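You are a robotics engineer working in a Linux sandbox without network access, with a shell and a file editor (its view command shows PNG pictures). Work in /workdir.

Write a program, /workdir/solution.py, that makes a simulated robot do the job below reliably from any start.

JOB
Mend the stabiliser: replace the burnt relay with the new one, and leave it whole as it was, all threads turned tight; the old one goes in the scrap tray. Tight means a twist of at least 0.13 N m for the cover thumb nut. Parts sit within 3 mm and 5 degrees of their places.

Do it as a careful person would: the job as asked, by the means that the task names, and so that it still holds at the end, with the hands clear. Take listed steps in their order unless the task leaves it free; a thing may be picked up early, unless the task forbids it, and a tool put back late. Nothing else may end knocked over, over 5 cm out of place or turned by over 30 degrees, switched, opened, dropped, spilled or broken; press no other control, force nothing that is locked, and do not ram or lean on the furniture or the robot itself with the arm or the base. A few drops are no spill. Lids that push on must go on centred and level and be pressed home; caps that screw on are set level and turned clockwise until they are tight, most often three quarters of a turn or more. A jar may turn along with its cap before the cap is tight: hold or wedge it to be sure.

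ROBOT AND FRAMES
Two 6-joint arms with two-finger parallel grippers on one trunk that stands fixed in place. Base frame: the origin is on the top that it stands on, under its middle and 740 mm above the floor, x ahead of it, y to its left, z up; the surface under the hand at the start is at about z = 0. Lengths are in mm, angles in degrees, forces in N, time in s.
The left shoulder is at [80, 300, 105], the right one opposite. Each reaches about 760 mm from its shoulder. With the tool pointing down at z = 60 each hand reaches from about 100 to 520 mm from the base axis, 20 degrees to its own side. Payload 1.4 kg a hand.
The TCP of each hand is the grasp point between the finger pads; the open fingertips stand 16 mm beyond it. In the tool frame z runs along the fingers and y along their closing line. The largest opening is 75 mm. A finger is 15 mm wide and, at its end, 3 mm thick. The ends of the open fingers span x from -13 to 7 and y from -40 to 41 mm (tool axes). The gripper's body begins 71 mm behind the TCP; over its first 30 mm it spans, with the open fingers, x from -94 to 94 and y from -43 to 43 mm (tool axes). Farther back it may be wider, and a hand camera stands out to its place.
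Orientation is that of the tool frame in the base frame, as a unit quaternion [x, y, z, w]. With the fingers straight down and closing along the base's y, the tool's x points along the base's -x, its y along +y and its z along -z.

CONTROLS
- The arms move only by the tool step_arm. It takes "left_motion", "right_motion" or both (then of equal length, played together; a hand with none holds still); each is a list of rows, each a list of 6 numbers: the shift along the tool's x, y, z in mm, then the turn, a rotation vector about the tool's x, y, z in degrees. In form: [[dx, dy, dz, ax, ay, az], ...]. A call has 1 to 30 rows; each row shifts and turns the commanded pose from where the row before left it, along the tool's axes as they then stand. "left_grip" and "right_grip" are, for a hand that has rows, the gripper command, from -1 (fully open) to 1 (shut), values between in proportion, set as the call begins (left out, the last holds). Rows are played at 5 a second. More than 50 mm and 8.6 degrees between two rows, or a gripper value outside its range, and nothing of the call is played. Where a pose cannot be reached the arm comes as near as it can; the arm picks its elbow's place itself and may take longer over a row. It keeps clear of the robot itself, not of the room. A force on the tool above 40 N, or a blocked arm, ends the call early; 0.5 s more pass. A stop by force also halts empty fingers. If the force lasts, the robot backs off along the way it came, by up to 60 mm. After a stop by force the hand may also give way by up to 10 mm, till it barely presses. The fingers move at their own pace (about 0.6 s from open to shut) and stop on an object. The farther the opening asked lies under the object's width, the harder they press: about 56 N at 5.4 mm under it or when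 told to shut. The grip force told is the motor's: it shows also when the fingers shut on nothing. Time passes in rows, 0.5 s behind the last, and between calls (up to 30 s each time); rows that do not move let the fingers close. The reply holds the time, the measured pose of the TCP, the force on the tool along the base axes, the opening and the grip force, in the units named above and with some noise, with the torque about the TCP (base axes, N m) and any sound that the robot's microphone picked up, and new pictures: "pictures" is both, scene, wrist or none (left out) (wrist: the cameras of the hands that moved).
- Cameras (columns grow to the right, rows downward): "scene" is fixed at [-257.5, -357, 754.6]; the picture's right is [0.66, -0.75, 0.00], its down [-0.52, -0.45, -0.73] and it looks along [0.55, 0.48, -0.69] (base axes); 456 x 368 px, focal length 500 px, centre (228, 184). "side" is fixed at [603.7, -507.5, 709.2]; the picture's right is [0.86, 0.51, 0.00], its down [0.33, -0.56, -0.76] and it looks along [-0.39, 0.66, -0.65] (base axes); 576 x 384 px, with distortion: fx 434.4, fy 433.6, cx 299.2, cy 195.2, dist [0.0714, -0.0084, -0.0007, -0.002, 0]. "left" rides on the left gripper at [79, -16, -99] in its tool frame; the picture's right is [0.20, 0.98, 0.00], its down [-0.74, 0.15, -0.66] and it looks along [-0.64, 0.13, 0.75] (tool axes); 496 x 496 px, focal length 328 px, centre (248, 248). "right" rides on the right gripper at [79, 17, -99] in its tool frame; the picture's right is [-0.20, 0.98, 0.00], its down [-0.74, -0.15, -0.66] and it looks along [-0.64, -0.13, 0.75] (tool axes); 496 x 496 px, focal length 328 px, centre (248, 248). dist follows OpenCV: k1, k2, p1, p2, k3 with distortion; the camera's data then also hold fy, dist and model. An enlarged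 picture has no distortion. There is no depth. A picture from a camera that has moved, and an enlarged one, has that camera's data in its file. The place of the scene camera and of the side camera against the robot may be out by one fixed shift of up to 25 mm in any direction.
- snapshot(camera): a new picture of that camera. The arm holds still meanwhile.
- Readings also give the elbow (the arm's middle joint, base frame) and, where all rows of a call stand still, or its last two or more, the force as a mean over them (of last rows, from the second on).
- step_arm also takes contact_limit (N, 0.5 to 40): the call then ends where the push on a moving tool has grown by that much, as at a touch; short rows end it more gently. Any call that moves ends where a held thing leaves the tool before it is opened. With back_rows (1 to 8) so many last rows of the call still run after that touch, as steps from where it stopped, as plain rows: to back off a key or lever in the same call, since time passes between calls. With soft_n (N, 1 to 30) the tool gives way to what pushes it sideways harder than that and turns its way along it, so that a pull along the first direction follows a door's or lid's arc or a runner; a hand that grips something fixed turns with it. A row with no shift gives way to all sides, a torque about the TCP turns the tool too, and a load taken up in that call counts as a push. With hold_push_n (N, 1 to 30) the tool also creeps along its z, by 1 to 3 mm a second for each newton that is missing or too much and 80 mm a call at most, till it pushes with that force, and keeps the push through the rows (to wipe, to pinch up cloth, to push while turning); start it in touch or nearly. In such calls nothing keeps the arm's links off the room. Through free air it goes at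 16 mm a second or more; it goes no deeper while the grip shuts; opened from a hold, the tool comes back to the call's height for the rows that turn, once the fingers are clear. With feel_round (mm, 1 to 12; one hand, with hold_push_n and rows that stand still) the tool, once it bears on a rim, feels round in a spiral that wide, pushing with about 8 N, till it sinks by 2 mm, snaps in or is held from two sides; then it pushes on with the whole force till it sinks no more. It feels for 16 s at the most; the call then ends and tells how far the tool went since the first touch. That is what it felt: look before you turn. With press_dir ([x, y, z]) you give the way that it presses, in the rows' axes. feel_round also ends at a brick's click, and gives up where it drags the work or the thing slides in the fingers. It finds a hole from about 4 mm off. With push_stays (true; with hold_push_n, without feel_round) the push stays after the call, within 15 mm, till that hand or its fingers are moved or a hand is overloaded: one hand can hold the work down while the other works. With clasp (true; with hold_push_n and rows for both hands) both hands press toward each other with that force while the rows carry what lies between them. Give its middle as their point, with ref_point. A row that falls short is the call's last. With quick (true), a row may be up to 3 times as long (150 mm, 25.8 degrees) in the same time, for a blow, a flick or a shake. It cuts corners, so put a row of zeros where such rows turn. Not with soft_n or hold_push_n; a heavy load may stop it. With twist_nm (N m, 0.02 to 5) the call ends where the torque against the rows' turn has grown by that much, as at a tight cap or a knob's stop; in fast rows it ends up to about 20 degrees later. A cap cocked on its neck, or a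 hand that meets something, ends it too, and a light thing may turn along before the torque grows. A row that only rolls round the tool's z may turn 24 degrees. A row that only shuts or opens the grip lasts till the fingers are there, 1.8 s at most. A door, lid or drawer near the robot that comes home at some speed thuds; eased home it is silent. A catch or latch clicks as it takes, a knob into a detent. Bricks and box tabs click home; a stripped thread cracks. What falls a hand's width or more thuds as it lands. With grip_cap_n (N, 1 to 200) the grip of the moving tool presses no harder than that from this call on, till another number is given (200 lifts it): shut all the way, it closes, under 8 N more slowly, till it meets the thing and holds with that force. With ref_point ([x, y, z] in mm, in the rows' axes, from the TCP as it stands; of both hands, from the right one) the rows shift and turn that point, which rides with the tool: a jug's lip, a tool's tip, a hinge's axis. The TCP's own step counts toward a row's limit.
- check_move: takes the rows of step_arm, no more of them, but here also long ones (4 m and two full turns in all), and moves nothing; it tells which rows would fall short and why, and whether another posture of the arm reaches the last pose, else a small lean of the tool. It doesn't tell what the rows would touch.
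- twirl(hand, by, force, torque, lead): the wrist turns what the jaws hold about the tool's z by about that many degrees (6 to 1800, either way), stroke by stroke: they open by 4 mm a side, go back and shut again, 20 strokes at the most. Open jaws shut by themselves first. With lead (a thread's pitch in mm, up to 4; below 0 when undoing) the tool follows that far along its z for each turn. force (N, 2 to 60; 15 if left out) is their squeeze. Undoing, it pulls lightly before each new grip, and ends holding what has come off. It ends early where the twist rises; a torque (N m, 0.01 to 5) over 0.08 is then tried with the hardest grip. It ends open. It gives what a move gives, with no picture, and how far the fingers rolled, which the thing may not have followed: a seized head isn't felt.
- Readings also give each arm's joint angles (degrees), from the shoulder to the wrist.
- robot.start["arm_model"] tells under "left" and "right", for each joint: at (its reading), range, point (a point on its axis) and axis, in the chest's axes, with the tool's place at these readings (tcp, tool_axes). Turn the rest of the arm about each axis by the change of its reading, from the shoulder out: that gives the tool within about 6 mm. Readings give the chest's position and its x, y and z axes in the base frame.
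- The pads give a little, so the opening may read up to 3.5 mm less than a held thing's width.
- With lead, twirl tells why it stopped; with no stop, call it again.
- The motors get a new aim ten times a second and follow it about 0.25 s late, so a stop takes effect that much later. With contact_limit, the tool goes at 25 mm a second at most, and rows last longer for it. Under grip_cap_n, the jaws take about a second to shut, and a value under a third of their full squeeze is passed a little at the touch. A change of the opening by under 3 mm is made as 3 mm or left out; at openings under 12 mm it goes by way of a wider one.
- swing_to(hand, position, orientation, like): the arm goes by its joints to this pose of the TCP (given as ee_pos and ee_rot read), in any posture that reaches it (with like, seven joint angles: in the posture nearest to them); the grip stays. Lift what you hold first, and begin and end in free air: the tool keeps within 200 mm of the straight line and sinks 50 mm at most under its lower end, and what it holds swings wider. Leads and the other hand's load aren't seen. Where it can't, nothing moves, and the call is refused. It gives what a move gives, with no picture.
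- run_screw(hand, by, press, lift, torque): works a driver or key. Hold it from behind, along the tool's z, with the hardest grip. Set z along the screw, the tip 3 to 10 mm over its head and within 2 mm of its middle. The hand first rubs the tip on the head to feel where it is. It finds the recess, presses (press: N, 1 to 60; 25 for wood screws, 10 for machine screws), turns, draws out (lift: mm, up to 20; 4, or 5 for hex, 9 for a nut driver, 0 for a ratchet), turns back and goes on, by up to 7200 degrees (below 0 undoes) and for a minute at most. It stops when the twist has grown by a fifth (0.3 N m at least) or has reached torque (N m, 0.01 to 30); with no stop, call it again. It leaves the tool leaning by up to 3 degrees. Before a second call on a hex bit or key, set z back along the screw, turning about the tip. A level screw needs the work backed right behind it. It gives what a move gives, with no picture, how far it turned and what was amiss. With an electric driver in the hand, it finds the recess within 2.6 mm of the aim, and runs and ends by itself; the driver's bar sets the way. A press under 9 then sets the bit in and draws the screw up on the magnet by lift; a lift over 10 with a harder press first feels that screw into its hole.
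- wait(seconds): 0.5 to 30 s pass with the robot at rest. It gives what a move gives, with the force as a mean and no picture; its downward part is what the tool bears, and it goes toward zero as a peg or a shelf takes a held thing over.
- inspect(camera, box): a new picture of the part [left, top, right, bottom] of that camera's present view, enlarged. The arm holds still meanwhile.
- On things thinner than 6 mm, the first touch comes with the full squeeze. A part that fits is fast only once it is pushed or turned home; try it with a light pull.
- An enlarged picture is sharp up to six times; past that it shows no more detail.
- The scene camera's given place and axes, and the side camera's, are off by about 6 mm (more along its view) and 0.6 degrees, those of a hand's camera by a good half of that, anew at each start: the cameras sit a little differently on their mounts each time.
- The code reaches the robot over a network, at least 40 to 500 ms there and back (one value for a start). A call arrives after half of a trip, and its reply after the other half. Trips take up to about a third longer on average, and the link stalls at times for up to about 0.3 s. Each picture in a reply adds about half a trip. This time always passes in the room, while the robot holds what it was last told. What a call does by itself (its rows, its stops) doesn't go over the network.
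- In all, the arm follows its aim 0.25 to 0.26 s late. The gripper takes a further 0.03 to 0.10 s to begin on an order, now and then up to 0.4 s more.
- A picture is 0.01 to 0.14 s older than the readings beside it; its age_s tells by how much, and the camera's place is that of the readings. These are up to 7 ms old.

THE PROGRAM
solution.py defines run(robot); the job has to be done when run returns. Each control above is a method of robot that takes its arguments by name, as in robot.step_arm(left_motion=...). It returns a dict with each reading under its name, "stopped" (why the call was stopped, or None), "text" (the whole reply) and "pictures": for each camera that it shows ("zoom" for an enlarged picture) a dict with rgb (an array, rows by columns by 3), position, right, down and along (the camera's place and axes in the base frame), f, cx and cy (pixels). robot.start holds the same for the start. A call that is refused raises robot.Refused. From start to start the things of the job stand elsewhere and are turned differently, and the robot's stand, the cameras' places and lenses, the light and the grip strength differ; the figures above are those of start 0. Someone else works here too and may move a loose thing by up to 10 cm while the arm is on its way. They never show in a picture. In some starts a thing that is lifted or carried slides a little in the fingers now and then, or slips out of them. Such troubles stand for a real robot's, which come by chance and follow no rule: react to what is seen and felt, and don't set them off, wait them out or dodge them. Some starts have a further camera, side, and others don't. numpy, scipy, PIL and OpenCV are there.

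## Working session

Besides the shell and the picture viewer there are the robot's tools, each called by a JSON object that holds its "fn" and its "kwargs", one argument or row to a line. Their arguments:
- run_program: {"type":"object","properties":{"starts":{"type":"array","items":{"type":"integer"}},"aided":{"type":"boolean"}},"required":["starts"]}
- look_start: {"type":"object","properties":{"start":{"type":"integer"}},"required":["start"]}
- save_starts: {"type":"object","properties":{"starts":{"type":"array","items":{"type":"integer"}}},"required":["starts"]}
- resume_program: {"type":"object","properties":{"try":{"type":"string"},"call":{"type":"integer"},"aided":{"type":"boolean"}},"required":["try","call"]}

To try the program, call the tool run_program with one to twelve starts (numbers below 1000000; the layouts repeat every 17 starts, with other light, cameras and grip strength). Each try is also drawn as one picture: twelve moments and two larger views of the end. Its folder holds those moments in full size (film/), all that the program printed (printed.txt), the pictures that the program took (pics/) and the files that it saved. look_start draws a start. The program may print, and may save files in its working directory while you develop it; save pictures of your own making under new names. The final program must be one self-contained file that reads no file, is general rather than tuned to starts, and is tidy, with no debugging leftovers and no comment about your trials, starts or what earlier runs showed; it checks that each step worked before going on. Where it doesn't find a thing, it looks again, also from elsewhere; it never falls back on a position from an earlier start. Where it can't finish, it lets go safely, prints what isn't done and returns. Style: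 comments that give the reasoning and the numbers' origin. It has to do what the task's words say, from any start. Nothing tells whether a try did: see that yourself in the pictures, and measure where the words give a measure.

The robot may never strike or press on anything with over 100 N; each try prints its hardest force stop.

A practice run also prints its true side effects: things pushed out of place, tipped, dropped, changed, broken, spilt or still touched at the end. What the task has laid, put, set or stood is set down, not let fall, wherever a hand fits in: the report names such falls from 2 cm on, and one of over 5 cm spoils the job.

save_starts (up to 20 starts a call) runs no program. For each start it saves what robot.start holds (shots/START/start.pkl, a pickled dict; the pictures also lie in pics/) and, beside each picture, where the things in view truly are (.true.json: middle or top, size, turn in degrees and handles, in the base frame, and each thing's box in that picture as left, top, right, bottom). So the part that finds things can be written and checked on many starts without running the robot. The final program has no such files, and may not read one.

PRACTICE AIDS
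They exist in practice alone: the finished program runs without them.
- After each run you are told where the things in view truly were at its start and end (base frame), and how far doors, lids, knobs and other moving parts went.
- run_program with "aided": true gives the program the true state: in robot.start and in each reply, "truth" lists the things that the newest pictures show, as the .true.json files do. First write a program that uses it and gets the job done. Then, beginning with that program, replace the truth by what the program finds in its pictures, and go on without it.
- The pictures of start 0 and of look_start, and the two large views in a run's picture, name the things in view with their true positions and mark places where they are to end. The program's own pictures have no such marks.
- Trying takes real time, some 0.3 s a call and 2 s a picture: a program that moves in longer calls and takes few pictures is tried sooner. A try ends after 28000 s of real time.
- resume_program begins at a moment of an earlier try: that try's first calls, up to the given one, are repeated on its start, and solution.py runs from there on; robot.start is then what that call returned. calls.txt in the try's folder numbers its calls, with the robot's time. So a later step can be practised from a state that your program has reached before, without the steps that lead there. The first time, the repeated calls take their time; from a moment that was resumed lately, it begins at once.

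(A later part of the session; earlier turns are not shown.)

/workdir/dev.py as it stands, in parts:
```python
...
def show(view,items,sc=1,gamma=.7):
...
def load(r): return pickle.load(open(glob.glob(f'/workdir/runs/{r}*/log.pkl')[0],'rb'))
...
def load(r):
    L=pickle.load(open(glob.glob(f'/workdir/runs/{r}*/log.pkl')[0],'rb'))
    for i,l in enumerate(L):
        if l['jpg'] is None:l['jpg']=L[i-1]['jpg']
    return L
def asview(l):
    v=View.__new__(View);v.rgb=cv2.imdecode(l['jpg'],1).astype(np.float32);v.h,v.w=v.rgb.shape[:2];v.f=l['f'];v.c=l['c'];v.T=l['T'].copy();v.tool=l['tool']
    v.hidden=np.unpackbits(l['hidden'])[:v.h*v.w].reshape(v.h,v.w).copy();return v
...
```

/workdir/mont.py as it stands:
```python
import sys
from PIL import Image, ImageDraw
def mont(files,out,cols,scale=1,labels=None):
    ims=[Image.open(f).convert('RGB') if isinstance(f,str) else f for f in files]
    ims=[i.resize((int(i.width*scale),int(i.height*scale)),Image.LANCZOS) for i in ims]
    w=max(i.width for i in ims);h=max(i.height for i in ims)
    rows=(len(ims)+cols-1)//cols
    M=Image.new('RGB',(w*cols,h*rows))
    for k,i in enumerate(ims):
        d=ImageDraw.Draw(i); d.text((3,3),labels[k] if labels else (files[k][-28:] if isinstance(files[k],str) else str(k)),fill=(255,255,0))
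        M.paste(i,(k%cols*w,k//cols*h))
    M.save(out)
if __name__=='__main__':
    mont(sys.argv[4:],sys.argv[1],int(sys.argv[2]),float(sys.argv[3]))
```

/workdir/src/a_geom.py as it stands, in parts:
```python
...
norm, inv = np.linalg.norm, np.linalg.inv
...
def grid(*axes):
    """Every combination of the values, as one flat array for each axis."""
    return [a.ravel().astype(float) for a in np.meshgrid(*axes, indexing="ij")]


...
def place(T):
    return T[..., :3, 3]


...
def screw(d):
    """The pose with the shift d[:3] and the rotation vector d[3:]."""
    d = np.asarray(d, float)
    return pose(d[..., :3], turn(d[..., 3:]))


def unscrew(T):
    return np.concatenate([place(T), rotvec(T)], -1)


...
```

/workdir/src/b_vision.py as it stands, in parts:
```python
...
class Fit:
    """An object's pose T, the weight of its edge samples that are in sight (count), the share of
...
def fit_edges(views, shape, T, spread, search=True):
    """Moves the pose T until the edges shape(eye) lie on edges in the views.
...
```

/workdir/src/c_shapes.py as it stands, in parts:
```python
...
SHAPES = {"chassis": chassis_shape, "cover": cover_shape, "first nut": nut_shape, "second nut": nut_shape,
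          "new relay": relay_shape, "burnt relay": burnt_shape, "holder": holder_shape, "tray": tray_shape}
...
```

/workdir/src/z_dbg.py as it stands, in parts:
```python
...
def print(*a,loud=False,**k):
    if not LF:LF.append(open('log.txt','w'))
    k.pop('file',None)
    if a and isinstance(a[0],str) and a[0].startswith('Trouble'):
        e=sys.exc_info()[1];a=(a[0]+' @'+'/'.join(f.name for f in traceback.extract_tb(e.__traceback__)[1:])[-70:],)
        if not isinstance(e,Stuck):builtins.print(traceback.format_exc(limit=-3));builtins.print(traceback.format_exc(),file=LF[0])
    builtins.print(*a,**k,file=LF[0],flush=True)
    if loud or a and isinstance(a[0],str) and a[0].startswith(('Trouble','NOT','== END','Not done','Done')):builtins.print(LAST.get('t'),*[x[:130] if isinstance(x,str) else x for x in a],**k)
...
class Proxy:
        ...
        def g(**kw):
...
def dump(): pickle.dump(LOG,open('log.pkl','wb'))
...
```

```bash
cd /workdir && awk '/== 8/{f=1} /== 9/{f=0} f' runs/062_start150/log.txt | cut -c1-190 | tail -n +121; python3 dev.py 062_start150 272 275 276 310; cat x/m2.py; sed -n '/^# *A relay/,/^def /p' src/c_shapes.py | head -40; grep -n "relay" src/c_shapes.py
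```

```text
   lower plug/insert (6.5, 12, 14) [ 0.1 -1.9  0.7] [2.1 0.7 9.8] [-2.  -2.3  0.6]
Trouble: the new relay doesn't go in. @plug/insert
   [334] side/leave/stand_up/insert/carry_over/check_hold new relay 0.96 82 [ 0.   0.3 -0.   0.3 -0.  -0. ]
   [335] side/leave/stand_up/insert/carry_over/check_hold new relay 0.96 82 [ 0.   0.3 -0.   0.3 -0.  -0. ]
   [336] ty_hands/put_aside/leave/stand_up/insert/confirm holder 0.97 33 [-3.5 -3.3  0.  -0.1  0.1  0.3]
   [337] hands/put_aside/leave/stand_up/insert/check_hold new relay 0.94 82 [-0.   0.  -0.   0.1  0.  -0. ]
   [338] hands/put_aside/leave/stand_up/insert/check_hold new relay 0.94 82 [-0.   0.  -0.   0.1 -0.  -0. ]
   [339] ty_hands/put_aside/leave/stand_up/insert/confirm holder 0.97 37 [ 0.2 -0.2 -0.2 -0.  -0.   0. ]
   lower ut_aside/leave/stand_up/insert (6.5, 4, 14) [-1.1 -0.1 -0.1] [-1.   2.1 12.6] [-2.3 -2.7 -0.9]
   [340] hands/put_aside/leave/stand_up/insert/check_hold new relay 0.94 82 [-0.  0. -0.  0. -0. -0.]
   [341] hands/put_aside/leave/stand_up/insert/check_hold new relay 0.94 82 [-0.  0. -0.  0. -0. -0.]
   [342] ty_hands/put_aside/leave/stand_up/insert/confirm holder 1.0 38 [-1.8  2.3 -0.3  0.   0.   0. ]
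   lower ut_aside/leave/stand_up/insert (6.5, 4, 14) [-0.4  0.1 -0. ] [-1.  -0.  17.2] [-3.4 -5.2 -2.7]
   [343] hands/put_aside/leave/stand_up/insert/check_hold new relay 0.94 82 [ 0. -0.  0. -0. -0. -0.]
   [344] hands/put_aside/leave/stand_up/insert/check_hold new relay 0.94 82 [ 0. -0.  0. -0.  0. -0.]
   [345] ty_hands/put_aside/leave/stand_up/insert/confirm holder 0.97 37 [ 1.3 -0.3 -1.  -0.  -0.  -0.1]
   lower ut_aside/leave/stand_up/insert (6.5, 4, 14) [-0.1  0.   0. ] [0.5 0.4 4.9] [ 2.3  3.8 -1.4]
   lower hands/put_aside/leave/stand_up (-3, 4, 3) [-0.4  0.1  0. ] [0.2 0.4 4.2] [-3.2 -3.3 -0.8]
   [346] s/put_aside/leave/examine/read_key/study/confirm new relay 0.99 122 [ 1.9 -1.3  0.2 -0.  -0.1  0. ]
   key 0.84   key 0.27   key 0.37   key 0.29 -> new relay 136 ([223.0, 210.0, 40.0], 46.0, 0)
   [347] plug/examine/read_key/study/confirm new relay 0.94 129 [ 2.7  1.5  0.2  0.1 -0.   0.2]
   key 0.83   key 0.28   key 0.32   key 0.29 -> new relay 136 ([223.0, 210.0, 40.0], 46.0, 0)
  move new relay left b20 [ 0.   1.7 33.7] None
   [348] plug/fetch/pick/confirm new relay 0.94 138 [-0.5 -1.1  0.4  0.1  0.   0. ]
   lower plug/fetch/pick (1.5, 6) [0.2 0.  0. ] [ 0.6 -0.2  0.6] [-0.5 -1.2  1.4]
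   [349] plug/fetch/pick/confirm new relay 0.98 122 [-0.1 -0.9  0.5  0.2  0.1  0.1]
   [350] plug/insert/carry_over/check_hold new relay 0.77 94 [ 0.1 -0.4 -0.6  0.1  0.1 -0.1]
   [351] plug/insert/carry_over/check_hold new relay 0.77 93 [ 0.1 -0.4 -0.6  0.1  0.1 -0.1]
   [352] plug/insert/confirm chassis 0.8 201 [-0.2 -1.3  0.3 -0.  -0.  -0.3]
   [353] plug/insert/check_hold new relay 0.81 93 [ 0.  -0.1 -0.  -0.1 -0.1  0. ]
   [354] plug/insert/check_hold new relay 0.8 100 [ 0.  -0.1 -0.  -0.1 -0.1 -0. ]
   [355] plug/insert/confirm chassis 0.83 166 [ 1.2  0.8  1.  -0.  -0.   0.3]
   lower plug/insert (6.5, 12, 14) [0.4 0.1 0.1] [-0.1 -0.2  6.5] [-1.3  1.7  1.9]
   bear plug/_lean l [240.6 -31.5 107.3] [-1.7  2.3  3.5] [-0.6 -0.4 -0.4] 34.2 [0.5]
   bear plug/_lean l [239.3 -30.  104.7] [ 2.3 -3.6  8.2] [-0.5  0.   0.3] 34.2 [1.6]
   bear plug/_lean l [240.2 -30.  103.2] [-1.3  1.6  9. ] [-0.5  0.2  0.2] 34.2 [1.5]
   bear plug/_lean l [239.  -30.2 102.1] [-1.4  0.  15. ] [-0.6 -0.2 -0.1] 34.2 [0.8]
   bear plug/_lean l [238.1 -29.5 100.4] [ 0.8 -1.8 16.9] [0.1 0.  0.3] 34.2 [1.]
   bear plug/_lean l [237.  -29.   96.9] [ 1.  -0.8 19.4] [0.3 0.3 0.2] 34.2 [0.8]
   ! 1131.0  snap plug/bear
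   bear plug/_lean l [237.9 -28.5  92.7] [ 0.6 -3.1 23.1] [ 1.2 -1.   1. ] 34.2 [0.9]
   bear plug/ease/_lean l [239.2 -31.   97.6] [ 0.6 -2.7 14.3] [ 1.8 -0.1  0. ] 34.2 [1.1]
   bear plug/ease/_lean l [240.5 -32.8  99.8] [ 1.5 -2.2  5. ] [ 2.2  0.3 -0.4] 34.2 [0.7]
   [356] plug/confirm new relay 0.77 132 [-1.5 -0.6 -0.1 -0.3 -0.1  0. ]
import glob,re,numpy as np
num=lambda s:[float(x) for x in re.findall(r'-?\d+\.?\d*',s)]
for d in sorted(glob.glob('runs/04[5-9]_*/steps.txt')+glob.glob('runs/05[013]_*/steps.txt')):
    S=[l for l in open(d) if re.search(r' plug/(insert/lower|bear|insert/move)',l)]
    H=[num(l.split('] [')[1])[2] for l in open(d.replace('steps','log')) if l.startswith('   lower plug/insert')]
    if not H:continue
    tries=[[]]
    for l in S:
        k='L' if 'insert/lower' in l else 'B' if '/bear' in l else 'M'
        if k=='M':
            if tries[-1]:tries.append([])
            continue
        tries[-1].append((k,num(l.split('p[')[1].split(']')[0])[2],num(l.split('f[')[1].split(']')[0])[2],'lean' in l))
    o=[]
    for t,h in zip(tries,H):
        L=[x for x in t if x[0]=='L'];z0=L[-1][1]-h;B=[x for x in t if x[0]=='B']
        if B:
            b=[x for x in B if x[2]>9.5][:1]
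            o.append(f'IN {h:.1f}@{L[-1][2]:.0f}N'+''.join(f' {x[1]-z0:.1f}@{x[2]:.0f}' for x in b))
        else:
            m=min(L,key=lambda x:x[1]);o.append(f'stuck {m[1]-z0:.1f}@{m[2]:.0f}N')
    print(d[5:17],' | '.join(o))
# A relay's frame lies in the underside of its square flange; z leads away from the pins, and the
# key faces -x. Pressed home, it is turned like the stabiliser.
SEAT = pose(SOCKET + 66 * EZ)
RELAY_MIDDLE, RELAY_TOP, PIN_TIP = 15.3, 48.6, -17.9
RELAY_BOXES = (((-17.5, -17.5, 0), (17.5, 17.5, RELAY_TOP)), ((-10, -10, PIN_TIP), (10, 10, 0)))
# On a relay's top a white mark points to the key; the new one also has a white label there.
KEY_MARK, LABEL = ((-16, -2.05), (-8.9, 2.05)), ((-5.5, -14), (11.55, 14))
MARKS = {"burnt relay": [KEY_MARK], "new relay": [KEY_MARK, LABEL]}
# The holder has a round hole for the pins, so a relay stands in it on its boss, turned any way.
HOLDER_BOX, STAND = ((-30, -30, 0), (30, 30, 20)), shift(z=24)
# The leaflet leans back by 30 degrees on a prop. Its frame lies in the middle of its foot, with y
# up the printed face and z out of it.
LEAFLET, LEAFLET_LEAN = (422.0, 303.0), spin(z=-90) @ spin(x=60)


def cover_shape(eye, nuts=()):
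17:# A relay's frame lies in the underside of its square flange; z leads away from the pins, and the
22:# On a relay's top a white mark points to the key; the new one also has a white label there.
24:MARKS = {"burnt relay": [KEY_MARK], "new relay": [KEY_MARK, LABEL]}
25:# The holder has a round hole for the pins, so a relay stands in it on its boss, turned any way.
51:def relay_shape(eye, new=True):
52:    """The new relay has a clear amber case with a red coil in it, the burnt one a dark case.
68:        rows += [frame(*mark, RELAY_TOP + 0.4, WHITE, 2.0) for mark in MARKS["new relay" if new else "burnt relay"]]
73:    return relay_shape(eye, False)
104:          "new relay": relay_shape, "burnt relay": burnt_shape, "holder": holder_shape, "tray": tray_shape}
113:    "new relay": RELAY_BOXES,
114:    "burnt relay": RELAY_BOXES,
126:    "new relay": ((0.55, -0.55, -1.0), (0.33, 0.25, 0.5)),
127:    "burnt relay": ((0.2, -0.12, -1.0), (0.13, 0.12, 0.4)),
151:    if "relay" in name:
170:    if "relay" not in name:
172:    # A relay may lie on any face. Held from one end, it can't be laid flat; it is leant on the
```

View /workdir/v/a.png

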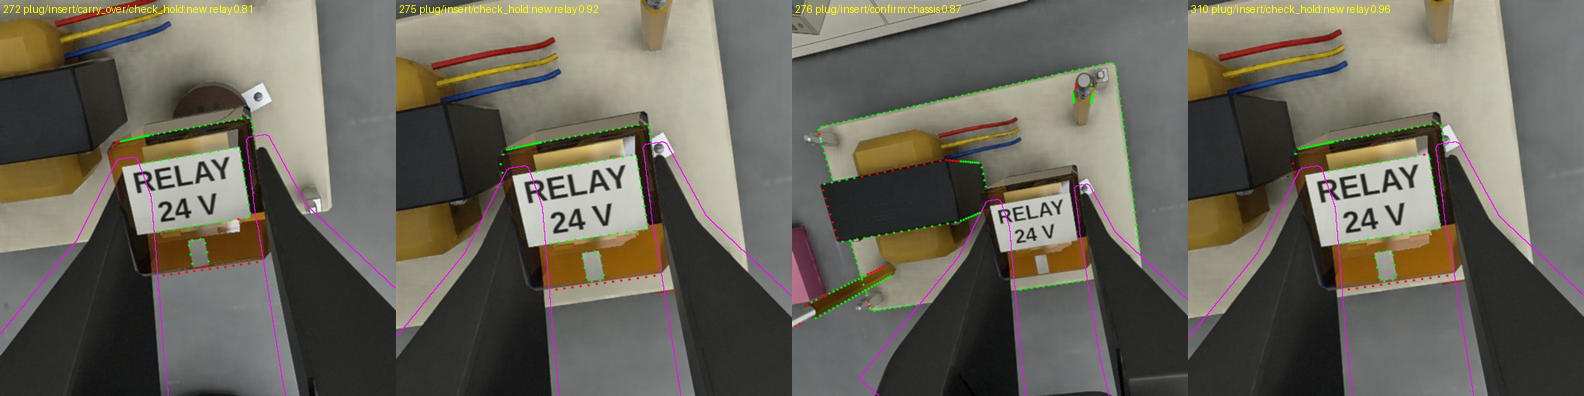

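```bash
cd /workdir && sed -n 1,219p src/c_shapes.py
```

```text
# ------------------------------------------------------------------ shapes
# Sizes were measured by fitting these outlines to many pictures. The stabiliser's frame lies on
# the table under its middle; x points from its front panel to its back, y along its length.

COVER_BOX = ((-60.9, -93, 45.6), (60.9, 93, 122))
HANDLE_BOX = ((-6.8, -40.5, 140), (6.8, 40.5, 152))
STUDS = (vector(-36, 72), vector(36, -72))
COVER_TOP, HOLE_RADIUS, STUD_TOP, NUT_HEIGHT, NUT_RADIUS = 122.0, 4.3, 133.0, 12.9, 11.2
NUT_BOXES = (((-NUT_RADIUS, -NUT_RADIUS, 0), (NUT_RADIUS, NUT_RADIUS, NUT_HEIGHT)),)
# A thumb nut is a knurled rim on a narrower collar.
NUT_RIM, NUT_COLLAR = drum(0, NUT_RADIUS, 4.3, NUT_HEIGHT), drum(0, 7.4, 0, 4.3)
CHASSIS_BOX = ((-64, -96, 6), (64, 96, 46))
CORE_BOX = ((-6.6, -6.7, 46), (22.6, 58.5, 103.4))
COIL_BOX = ((-24, 8, 54), (40, 44, 94))
SOCKET, SOCKET_RADIUS, SOCKET_TOP = vector(-12, -46), 17.0, 62.0
# A relay's frame lies in the underside of its square flange; z leads away from the pins, and the
# key faces -x. Pressed home, it is turned like the stabiliser.
SEAT = pose(SOCKET + 66 * EZ)
RELAY_MIDDLE, RELAY_TOP, PIN_TIP = 15.3, 48.6, -17.9
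RELAY_BOXES = (((-17.5, -17.5, 0), (17.5, 17.5, RELAY_TOP)), ((-10, -10, PIN_TIP), (10, 10, 0)))
# On a relay's top a white mark points to the key; the new one also has a white label there.
KEY_MARK, LABEL = ((-16, -2.05), (-8.9, 2.05)), ((-5.5, -14), (11.55, 14))
MARKS = {"burnt relay": [KEY_MARK], "new relay": [KEY_MARK, LABEL]}
# The holder has a round hole for the pins, so a relay stands in it on its boss, turned any way.
HOLDER_BOX, STAND = ((-30, -30, 0), (30, 30, 20)), shift(z=24)
# The leaflet leans back by 30 degrees on a prop. Its frame lies in the middle of its foot, with y
# up the printed face and z out of it.
LEAFLET, LEAFLET_LEAN = (422.0, 303.0), spin(z=-90) @ spin(x=60)


def cover_shape(eye, nuts=()):
    """The cover, with these of its two nuts screwed down on it."""
    rows = [block(eye, *COVER_BOX, BLUE, 5)]
    for i, stud in enumerate(STUDS):
        rows.append(ring(stud + (COVER_TOP + NUT_HEIGHT) * EZ, NUT_RADIUS, YELLOW) if i in nuts else
                    ring(stud + COVER_TOP * EZ, HOLE_RADIUS, DARK, 1, 12))
    handle = outline(eye, corners(*HANDLE_BOX, 2), np.negative(BLUE), 0.5, 5)
    return np.vstack([unhidden(np.vstack(rows), eye, HANDLE_BOX), handle])


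def chassis_shape(eye):
    socket = drum(SOCKET, SOCKET_RADIUS, 46, SOCKET_TOP)
    studs = [rod(eye, stud, 3.9, 48, 118, YELLOW) for stud in STUDS]
    studs += [rod(eye, stud, 2.7, 124, 131, LIGHT, 1, 2) for stud in STUDS]
    rows = np.vstack([outline(eye, corners(*CHASSIS_BOX, 2), ANY), outline(eye, socket, DARK, 1, 1.5), *studs])
    core = outline(eye, corners(*CORE_BOX, 1), DARK, 0.7)
    return unhidden(np.vstack([unhidden(rows, eye, CORE_BOX), core]), eye, COIL_BOX)


def relay_shape(eye, new=True):
    """The new relay has a clear amber case with a red coil in it, the burnt one a dark case.
    Flange, boss and spigot are all black, so their edges show only against other things."""
    flange_box, case_box = ((-17.4, -17.4, 0), (17.4, 17.4, 4.4)), ((-17.5, -17.5, 4.4), RELAY_BOXES[0][1])
    plug_boxes = ((-14.5, -8, -4), (14.5, 8, 0)), ((-8, -14.5, -4), (8, 14.5, 0)), RELAY_BOXES[1]
    case = outline(eye, corners(*RELAY_BOXES[0], 2), YELLOW if new else DARK, 1, 2)
    flange = outline(eye, corners(*flange_box, 0.6), DARK, 1, 2)
    boss = outline(eye, drum(0, 14.7, -4, 0), DARK, 1, 2)
    spigot = outline(eye, drum(0, 3.7, PIN_TIP, -4), DARK, 1, 1.2)
    rows = [unhidden(case[case[:, 2] > 6], eye, flange_box), unhidden(flange[flange[:, 2] >= 2], eye, case_box),
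            apart(unhidden(flange[flange[:, 2] < 2], eye, case_box), eye, *plug_boxes),
            apart(np.vstack([boss[boss[:, 2] < -0.3], spigot[spigot[:, 2] < -15]]), eye, flange_box, case_box)]
    # The coil shows from the sides, except the key's.
    sight = unit(eye - 21 * EZ)
    if new and sight[0] > -0.6 and sight[2] < 0.7:
        rows.append(unhidden(rod(eye, 4 * EX, 8.8, 10, 32, RED, 0.5, 2), eye, flange_box))
    if unit(eye - RELAY_TOP * EZ)[2] > 0.2:
        rows += [frame(*mark, RELAY_TOP + 0.4, WHITE, 2.0) for mark in MARKS["new relay" if new else "burnt relay"]]
    return np.vstack(rows)


def burnt_shape(eye):
    return relay_shape(eye, False)


def holder_shape(eye):
    return np.vstack([outline(eye, corners(*HOLDER_BOX), RED, 1, 3), ring(20 * EZ, 11, DARK)])


def tray_shape(eye):
    """Its rim and its foot are rounded, so the outline is that of a lower body."""
    return outline(eye, np.vstack([drum(corner, 10, 2, 23.5) for corner in vector(*grid((-40, 40), (-50, 50)))]), RED)


def nut_shape(eye):
    """A thumb nut, with the origin in the middle of its collar's end. Both sides weigh about the
    same, so that neither is preferred for having more edges."""
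    rim, collar = outline(eye, NUT_RIM, YELLOW, 1, 1.5), outline(eye, NUT_COLLAR, ANY, 1, 1.5)
    up = unit(eye - NUT_HEIGHT / 2 * EZ)[2]
    if up > 0.2:
        return np.vstack([rim, ring(NUT_HEIGHT * EZ, 3.25, DARK, 2, 16)])
    if up > -0.2:
        return np.vstack([rim[rim[:, 2] > 4.5], collar[collar[:, 2] < 4]])
    return np.vstack([unhidden(rim, eye, ((-6, -6, 0), (6, 6, 4))), rod(eye, 0 * EZ, 7.4, 0, 4, ANY, 0.7, 1.3),
                      ring(0 * EZ, 7.4, ANY, 0.7), ring(0 * EZ, 3.7, DARK, 1, 16)])


def leaflet_shape(eye):
    return frame((-LEAFLET[0] / 2, 0), (LEAFLET[0] / 2, LEAFLET[1]), 0, LIGHT, 8)


NUTS = ("first nut", "second nut")
SHAPES = {"chassis": chassis_shape, "cover": cover_shape, "first nut": nut_shape, "second nut": nut_shape,
          "new relay": relay_shape, "burnt relay": burnt_shape, "holder": holder_shape, "tray": tray_shape}
# What the hands have to keep clear of.
BOXES = {
    "chassis": [((-67, -96, 0), (64, 96, 46)), CORE_BOX, COIL_BOX, (SOCKET + [-16, -16, 46], SOCKET + [16, 16, 62])]
    + [(stud + [-3.5, -3.5, 46], stud + [3.5, 3.5, STUD_TOP]) for stud in STUDS]
    + [(post + [-4, -4, 46], post + [4, 4, 73]) for post in vector(*grid((-54, 54), (-86, 86)))],
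    "cover": [COVER_BOX, ((-7, -41, 122), (7, 41, 152))],
    "first nut": NUT_BOXES,
    "second nut": NUT_BOXES,
    "new relay": RELAY_BOXES,
    "burnt relay": RELAY_BOXES,
    "holder": [HOLDER_BOX],
    "tray": [((-50, -60, 0), (50, 60, 4)), ((-50, -60, 0), (-46, 60, 25)), ((46, -60, 0), (50, 60, 25)),
             ((-50, -60, 0), (50, -56, 25)), ((-50, 56, 0), (50, 60, 25))],
}
# Colours against the grey table: the logarithms of red over green, of blue over green and of the
# brightness, as their usual values and how far they scatter.
TINTS = {
    "chassis": ((0.05, -0.2, 0.6), (0.1, 0.12, 0.3)),
    "cover": ((-0.42, 0.27, -0.3), (0.17, 0.15, 0.5)),
    "first nut": ((0.24, -1.0, -0.3), (0.15, 0.35, 0.5)),
    "second nut": ((0.24, -1.0, -0.3), (0.15, 0.35, 0.5)),
    "new relay": ((0.55, -0.55, -1.0), (0.33, 0.25, 0.5)),
    "burnt relay": ((0.2, -0.12, -1.0), (0.13, 0.12, 0.4)),
    "holder": ((0.6, 0.22, 0.25), (0.22, 0.13, 0.5)),
    "tray": ((1.4, -0.18, -0.5), (0.35, 0.15, 0.5)),
}


def middle(name, T):
    return carry(T, np.mean(BOXES[name][0], 0))


def size(name):
    """The radius of a ball around the thing's middle that holds it."""
    points = np.reshape(BOXES[name], (-1, 3))
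    return norm(points - np.mean(BOXES[name][0], 0), axis=1).max()


def lowest(name, T):
    """The height of the thing's lowest point."""
    points = [NUT_RIM, NUT_COLLAR] if name in NUTS else [corners(*box) for box in BOXES[name]]
    return carry(T, np.vstack(points))[..., 2].min(-1)


def stances(name):
    """The poses that a thing may rest in on a level top, with its middle over the origin."""
    if "relay" in name:
        lying = spin(z=np.arange(0, 360, 30)) @ shift(z=17.5) @ spin(x=-90) @ shift(z=-RELAY_MIDDLE)
        return np.concatenate([lying, spin(z=[0, 30, 60]) @ shift(z=RELAY_TOP) @ spin(x=180)])
    if name in NUTS:
        on_rim = spin(z=np.arange(0, 360, 30)) @ shift(z=NUT_RADIUS) @ spin(y=90) @ shift(z=-NUT_HEIGHT / 2)
        return np.concatenate([[np.eye(4), shift(z=NUT_HEIGHT) @ spin(y=180)], on_rim])
    alike = {"chassis": 360, "cover": 180, "tray": 180, "holder": 90}[name]
    return spin(z=np.arange(-alike // 2, alike // 2, 22.5)) @ shift(z=-BOXES[name][0][0][2])


def layings(name):
    """Ways to lay a thing down, as poses in the axes of its first stance; how far it sinks from
    each when let go; and the number of the way that it then lies in."""
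    if name in NUTS:
        # A nut drops on either end from a lean of 30 degrees, and on its rim from one of 20.
        wide, narrow = np.array([0, 15, -15, 30, -30]), np.array([90, 100, 110])
        leans = np.r_[wide, narrow, -narrow, 180 + wide]
        T, ends = spin(y=leans) @ shift(z=-NUT_HEIGHT / 2), np.repeat([0, 5, 8, 11], [5, 3, 3, 5])
        return shift(z=-lowest(name, T)) @ T, abs(leans - leans[ends]) / 3, ends
    if "relay" not in name:
        return np.eye(4)[None], np.zeros(1), np.zeros(1, int)
    # A relay may lie on any face. Held from one end, it can't be laid flat; it is leant on the
    # other end, 33 mm from its middle, and sinks on its side.
    lean, face = grid((0, 15, -15, 30, -30, 45, -45, 60), range(0, 360, 90))
    end = np.where(lean < 0, 33, -33)
    T = shift(y=end) @ spin(x=lean - 90) @ spin(z=face) @ shift(z=-RELAY_MIDDLE - end)
    T = shift(z=-lowest(name, T)) @ T
    return inv(stances(name)[0]) @ T, abs(carry(T, RELAY_MIDDLE * EZ)[:, 2] - 17.5), np.zeros(len(T), int)


# The fingers' outlines as the left hand's camera sees them (the right hand is its mirror image):
# which finger, whether the edge is its back, and the two ends as x, way out from the pad, z.
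FINGER_EDGES = (
    (-1, True, (5.48, 2.75, 15.85), (5.47, 7.16, -8.82)),
    (-1, True, (5.77, 6.35, -8.81), (5.7, 24.55, -52.14)),
    (-1, False, (-4.68, -0.91, 15.08), (-57.56, 2.64, -39.87)),
    (1, True, (5.86, 3.3, 12.45), (5.84, 8.75, -17.3)),
    (1, True, (6.08, 9.79, -17.29), (5.66, 22.49, -46.64)),
    (1, False, (-5.57, -0.48, 15.27), (-51.94, 2.43, -35.44)),
    (1, False, (7.16, 0.16, 15.61), (-4.59, 0.13, 15.84)),
)
# Hulls that hide things from the camera: a finger (as above) and the rail that carries both.
FINGER_HULLS = (
    ((7.3, -1, 17.5), (-6, -1, 17.5), (7.3, 3.5, 17.5), (-6, 3.5, 17.5), (7.3, 9, -13), (7.3, -1, -13), (-31, 0, -13)),
    ((7.3, 8, -11), (7.3, -1, -11), (-29, 0, -11), (7.3, 28, -55), (7.3, 0, -55), (-73, 2, -55), (-73, 28, -55)),
)
RAIL_BOX = ((-90, -60, -74), (14, 60, -70))
# Balls (x, y, z, radius) that fill a finger, and the rest of the hand with its camera.
FINGER_BALLS = ((5, 1.5, 14, 2.5), (-3, 1.5, 14, 2.5), (4, 3, 0, 4), (-14, 3, 0, 4.5), (2, 5, -15, 7), (-24, 5, -15, 8),
                (-1, 8, -32, 11), (-20, 8, -32, 11), (-38, 8, -32, 12), (-6, 12, -54, 17), (-33, 12, -54, 17),
                (-58, 12, -54, 17), (-80, 12, -59, 17))
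HAND_BALLS = np.array([(x, y, -86, 24) for x in (-8, -44, -80) for y in (-40, 0, 40)]
                      + [(-44, 0, -125, 42), (84, -16, -106, 25), (50, -14, -116, 15), (15, -10, -126, 15)], float)


def finger_points(points, finger, opening, mirror):
    points = np.array(points, float)
    points[:, 1] = mirror * finger * (points[:, 1] + opening / 2)
    return points


def finger_shape(opening, mirror):
    rows = []
    for finger, back, a, b in FINGER_EDGES:
        a, b = finger_points([a, b], finger, opening, mirror)
        inward = mirror * finger * (-EY if back else EY)
        rows.append(line(a + 0.1 * (b - a), b - 0.1 * (b - a), inward, DARK, 1, 1.5 if b[2] > -20 else 3))
    return np.vstack(rows)
```

```bash
cd /workdir && ls runs | awk -F_ '{print $1}' | uniq -c | tail -25; du -sh runs; nproc; cat > x/h1.py <<'EOF'
exec(open('dev.py').read().split("if __name__")[0])
out=[]
for d in sorted(glob.glob('runs/0[456]*/log.pkl')):
    if d[5:8]<'046':continue
    try:L=pickle.load(open(d,'rb'))
    except Exception as e:print(d,e);continue
    cur=None
    for i,l in enumerate(L):
        if 'check_hold' in l['tag']:
            if l['jpg'] is not None:
                cur=dict(l,run=d[5:-8],i=i,fits=[]);out.append(cur)
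            cur['fits'].append((l['fit'],l['quality'],l['count']))
print(len(out))
pickle.dump(out,open('x/holds.pkl','wb'))
import collections
C=collections.Counter()
for o in out:
    name=o['tag'].split(':')[1];best=None
    for T,q,c in o['fits']:
        f=Fit(T,c,q);best=f if best is None or f.merit>best.merit+.12 else best
    sl=unscrew(inv(o['tool'])@best.T@inv(o['guess'])@o['tool'])
    big=norm(sl[:3])>3 or abs(sl[4])>4
    C[name,'all']+=1;C[name,'big']+=big;C[name,'poor']+=best.merit<.6
    if big or best.merit<.6:print(o['run'],o['i'],o['tag'][-45:],[round(Fit(T,c,q).merit,2) for T,q,c in o['fits']],round(best.count),sl[[0,2,4]].round(1))
print(C)
EOF
python3 x/h1.py
```

```text
     12 038
     12 039
     12 040
     12 041
     12 042
      1 043
      1 044
     12 045
      1 046
      1 047
      1 048
      1 049
     12 050
     12 051
     12 052
      4 053
      1 054
      1 055
      1 056
      1 057
      1 058
      1 059
      1 060
      1 061
     12 062
12G	runs
2
712
049_start101 1134 ave/set_down/carry_over/check_hold:second nut [np.float64(0.43), np.float64(0.48), np.float64(0.51)] 47 [-0.4 -0.3 -0.1]
050_start106 162 ave/set_down/carry_over/check_hold:second nut [np.float64(0.65), np.float64(0.84)] 47 [-1.1 -1.   4.2]
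050_start112 172 ave/set_down/carry_over/check_hold:second nut [np.float64(0.47), np.float64(0.81)] 48 [-1.3 -1.9  4.3]
050_start113 244 scrap/carry_over/check_hold:burnt relay [np.float64(0.57), np.float64(0.97)] 47 [ 0.4  3.3 -2.8]
050_start113 761 t_cover_on/insert/carry_over/check_hold:cover [np.float64(0.12), np.float64(0.89)] 48 [ 2.5  3.5 -0.6]
050_start114 418 de/leave/set_down/carry_over/check_hold:cover [np.float64(0.31), np.float64(0.98)] 64 [ 2.2  4.6 -0.8]
050_start114 744 t_cover_on/insert/carry_over/check_hold:cover [np.float64(0.87), np.float64(0.96)] 69 [ 1.3  2.9 -0. ]
050_start114 753 eave/set_down/carry_over/check_hold:first nut [np.float64(0.52), np.float64(0.92)] 46 [ 3.  -1.8  1.4]
050_start115 202 eave/set_down/carry_over/check_hold:new relay [np.float64(0.69), np.float64(0.86)] 84 [ 0.6  2.2 -5.5]
051_start122 162 ave/set_down/carry_over/check_hold:second nut [np.float64(0.57), np.float64(0.65)] 48 [-1.5 -0.2  0.1]
051_start125 446 de/leave/set_down/carry_over/check_hold:cover [np.float64(0.02), np.float64(0.96)] 60 [12.8 10.6 -0.3]
051_start125 458 ap/set_down/carry_over/check_hold:burnt relay [np.float64(0.58), np.float64(0.99)] 47 [-0.3  1.6 -4.8]
051_start125 591 t_cover_on/insert/carry_over/check_hold:cover [np.float64(0.11), np.float64(0.84)] 55 [ 2.8  6.4 -0.3]
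051_start126 167 de/leave/set_down/carry_over/check_hold:cover [np.float64(0.04), np.float64(0.98)] 58 [4.4 3.7 0.7]
051_start126 373 and_up/insert/carry_over/check_hold:new relay [np.float64(0.2), np.float64(0.65)] 80 [ -4.7  12.1 -19. ]
051_start126 376 ch/leave/stand_up/insert/check_hold:new relay [np.float64(0.54), np.float64(0.35)] 79 [-0.1  0.3 -0.1]
053_start129 570 scrap/carry_over/check_hold:burnt relay [np.float64(0.36), np.float64(0.98)] 56 [-2.   4.2  1.9]
053_start129 627 plug/insert/carry_over/check_hold:new relay [np.float64(0.53), np.float64(0.99)] 78 [-0.1  3.5 -2.6]
053_start129 637 t_cover_on/insert/carry_over/check_hold:cover [np.float64(0.09), np.float64(0.94)] 68 [ 7.6  9.7 -0.5]
053_start130 431 and_up/insert/carry_over/check_hold:new relay [np.float64(0.63), np.float64(0.96)] 80 [ 4.7  2.6 -0.4]
053_start130 450 t_cover_on/insert/carry_over/check_hold:cover [np.float64(0.1), np.float64(0.89)] 56 [4.1 4.9 0.5]
053_start139 225 t_cover_on/insert/carry_over/check_hold:cover [np.float64(0.16), np.float64(0.98)] 69 [4.9 5.2 0.2]
061_start139 29 plug/insert/carry_over/check_hold:new relay [np.float64(0.47), np.float64(0.95)] 83 [ 0.5  3.9 -4.1]
062_start141 181 de/leave/set_down/carry_over/check_hold:cover [np.float64(0.07), np.float64(0.96)] 73 [ 6.6  6.9 -2. ]
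062_start141 190 scrap/carry_over/check_hold:burnt relay [np.float64(0.47), np.float64(0.95)] 58 [ 1.6  4.  -5. ]
062_start141 257 ew_on/insert/carry_over/check_hold:second nut [np.float64(0.38), np.float64(0.98)] 54 [0.6 7.6 2.4]
062_start143 472 plug/insert/carry_over/check_hold:new relay [np.float64(0.37), np.float64(0.43), np.float64(0.42)] 92 [-0.1 -0.1 -0.1]
062_start143 476 plug/insert/check_hold:new relay [np.float64(0.37), np.float64(0.47), np.float64(0.3)] 94 [ 0.1  0.4 -0.6]
062_start143 480 plug/insert/check_hold:new relay [np.float64(0.38), np.float64(0.41), np.float64(0.5)] 91 [  1.3  16.3 -11.6]
062_start143 502 and_up/insert/carry_over/check_hold:new relay [np.float64(0.42), np.float64(0.46), np.float64(0.94)] 128 [10.8 11.2 -2.9]
062_start143 513 plug/insert/carry_over/check_hold:new relay [np.float64(0.4), np.float64(0.77)] 97 [ 0.2  3.  -4.1]
062_start143 532 rew_on/insert/carry_over/check_hold:first nut [np.float64(0.64), np.float64(0.88)] 48 [-2.   4.9  0.4]
062_start144 251 de/leave/set_down/carry_over/check_hold:cover [np.float64(0.05), np.float64(0.98)] 73 [4.4 5.3 1.3]
062_start145 162 ave/set_down/carry_over/check_hold:second nut [np.float64(0.56), np.float64(0.64)] 50 [-0.9  0.4  0.3]
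062_start146 193 de/leave/set_down/carry_over/check_hold:cover [np.float64(0.11), np.float64(0.97)] 66 [ 2.9  3.8 -0.3]
062_start146 322 t_cover_on/insert/carry_over/check_hold:cover [np.float64(0.1), np.float64(0.95)] 65 [ 4.4  4.9 -0.7]
062_start147 201 de/leave/set_down/carry_over/check_hold:cover [np.float64(0.33), np.float64(0.97)] 55 [ 3.5  3.3 -0.8]
062_start147 255 t_cover_on/insert/carry_over/check_hold:cover [np.float64(0.11), np.float64(0.92)] 58 [ 2.8  4.5 -0.6]
062_start147 274 ew_on/insert/carry_over/check_hold:second nut [np.float64(0.35), np.float64(1.0)] 50 [-0.3  3.7  1.6]
062_start148 191 ave/set_down/carry_over/check_hold:second nut [np.float64(0.41), np.float64(0.55)] 48 [-0.5 -1.2 -0.3]
062_start148 246 scrap/carry_over/check_hold:burnt relay [np.float64(0.41), np.float64(0.81)] 68 [-3.8 12.   0.5]
062_start150 171 de/leave/set_down/carry_over/check_hold:cover [np.float64(0.87), np.float64(0.97)] 66 [ 2.   2.8 -0.7]
062_start150 262 ch/leave/stand_up/insert/check_hold:new relay [np.float64(0.12), np.float64(0.67)] 86 [-13.7   9.5  -8.9]
062_start150 265 ch/leave/stand_up/insert/check_hold:new relay [np.float64(0.72), np.float64(0.91)] 91 [-6.7  9.3  3.2]
062_start150 271 plug/insert/carry_over/check_hold:new relay [np.float64(0.34), np.float64(0.81)] 82 [-0.8  8.2 -9.4]
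062_start150 369 rew_on/insert/carry_over/check_hold:first nut [np.float64(0.31), np.float64(1.0)] 49 [ 0.   4.4 -1.1]
062_start150 379 ew_on/insert/carry_over/check_hold:second nut [np.float64(0.8), np.float64(0.96)] 49 [ 1.3 -0.6 -5.6]
Counter({('new relay', 'all'): 234, ('second nut', 'all'): 151, ('first nut', 'all'): 130, ('cover', 'all'): 117, ('burnt relay', 'all'): 80, ('cover', 'big'): np.int64(16), ('new relay', 'big'): np.int64(11), ('second nut', 'big'): np.int64(5), ('burnt relay', 'big'): np.int64(5), ('second nut', 'poor'): np.int64(4), ('new relay', 'poor'): np.int64(4), ('first nut', 'big'): np.int64(3), ('first nut', 'poor'): np.int64(0), ('cover', 'poor'): np.int64(0), ('burnt relay', 'poor'): np.int64(0)})
```

```bash
cd /workdir && cat > x/h2.py <<'EOF'
exec(open('dev.py').read().split("if __name__")[0])
H=pickle.load(open('x/holds.pkl','rb'))
def fit1(view,name,grasp,mm,deg):
    A = np.kron(np.eye(2), grasp[:3, :3])
    A[:3, 3:] = np.cross(place(grasp), A[:3, :3].T).T * np.pi / 180
    return fit_edges([view], SHAPES[name], view.tool @ inv(grasp), A @ np.diag([mm, 0.5, mm, 0.6, deg, 0.6]) ** 2 @ A.T, mm > 1)
def slide(o,T):return unscrew(inv(o['tool'])@T@inv(o['guess'])@o['tool'])[[0,2,4]].round(1)
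EOF
cat > x/h3.py <<'EOF'
exec(open('x/h2.py').read())
import time
ims=[];lab=[]
for o in H:
    if (o['run'],o['i']) in [('062_start143',472),('062_start143',476),('062_start143',480),('062_start150',271),('062_start150',274),('062_start150',262),('051_start126',373),('062_start148',246)]:
        v=asview(o);name=o['tag'].split(':')[1];g=inv(o['guess'])@o['tool'];t=time.time()
        F=[fit1(v,name,g@screw([-x,0,-z,0,-r,0]),4,7) for x,z,r in zip(*grid((-9,0,9),(0,10,20),(-14,0,14)))]
        F.sort(key=lambda f:-f.evidence)
        print(o['run'],o['i'],round(time.time()-t,1))
        for f in F[:6]:print('   ',round(f.merit,2),round(f.count),round(f.evidence),slide(o,f.T))
        ims.append(show(v,[(SHAPES[name],F[0].T)]));lab.append(f"{o['run']} {o['i']}")
mont(ims,'v/a.png',4,1,lab)
EOF
python3 x/h3.py
```

```text
051_start126 373 0.7
    0.92 67 39 [-14.   20.7  -0.1]
    0.92 67 39 [-14.   20.7   0. ]
    0.92 67 39 [-14.   20.8   0. ]
    0.92 67 39 [-14.1  20.8   0. ]
    0.79 86 38 [-13.   20.5   5.9]
    0.72 87 32 [-14.2  21.8   8.9]
062_start143 472 0.9
    0.85 117 59 [ 11.1  27.7 -16. ]
    0.54 128 24 [ 9.6 30.5  6.3]
    0.53 130 24 [ 9.5 30.6  6.3]
    0.51 128 21 [ 1.4 26.7 15.4]
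    0.56 93 19 [ -2.3  21.3 -11.5]
    0.51 119 19 [ 9.6 29.5 -6.7]
062_start143 476 0.9
    0.8 118 54 [ 11.1  27.7 -15.9]
    0.58 99 23 [ -3.6  16.4 -25.3]
    0.55 108 22 [ -8.8  25.1 -22.1]
    0.53 109 20 [-1.6 25.3  0.3]
    0.54 92 17 [ -2.6  20.6 -13.5]
    0.48 125 17 [ 2.6 24.1 12.6]
062_start143 480 0.9
    0.86 117 60 [ 11.3  27.4 -14.7]
    0.53 118 22 [11.6 27.5 -6.7]
    0.54 108 21 [-2.9 23.9 -7.7]
    0.52 99 17 [-3.4 24.6 -7.2]
    0.51 99 16 [-3.3 24.6 -7.2]
    0.52 95 16 [ 10.1   0.7 -19.2]
062_start148 246 0.7
    0.84 68 33 [-3.9 12.1  0.4]
    0.84 68 33 [-3.9 12.2  0.4]
    0.84 68 33 [-3.9 12.1  0.4]
    0.82 68 32 [-3.9 12.1  0.4]
    0.81 68 31 [-3.9 12.1  0.5]
    0.81 68 31 [-3.8 12.   0.4]
062_start150 262 0.8
    0.84 91 45 [-20.   19.8  -5.7]
    0.83 89 43 [-18.4  16.9  -8.7]
    0.82 91 43 [-19.5  18.9  -6.4]
    0.82 89 42 [-18.3  16.7  -8.6]
    0.82 89 42 [-18.5  17.   -8.6]
    0.77 88 37 [-17.8  15.9  -9.2]
062_start150 271 0.8
    0.94 82 48 [-1.8  9.9 -9.2]
    0.94 82 48 [-1.8  9.9 -9.2]
    0.92 82 47 [-1.9  9.9 -9.2]
    0.92 82 47 [-1.9  9.9 -9.2]
    0.82 84 40 [ 0.9  7.9 -5. ]
    0.83 82 40 [-0.8  8.3 -9.3]
062_start150 274 0.9
    0.99 85 55 [ 1.1 -0.4  4.6]
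    0.99 85 55 [ 1.1 -0.4  4.6]
    0.99 85 55 [ 1.1 -0.4  4.6]
    0.99 85 55 [ 1.1 -0.4  4.6]
    0.99 85 55 [ 1.1 -0.4  4.6]
    0.99 85 55 [ 1.1 -0.4  4.6]
```

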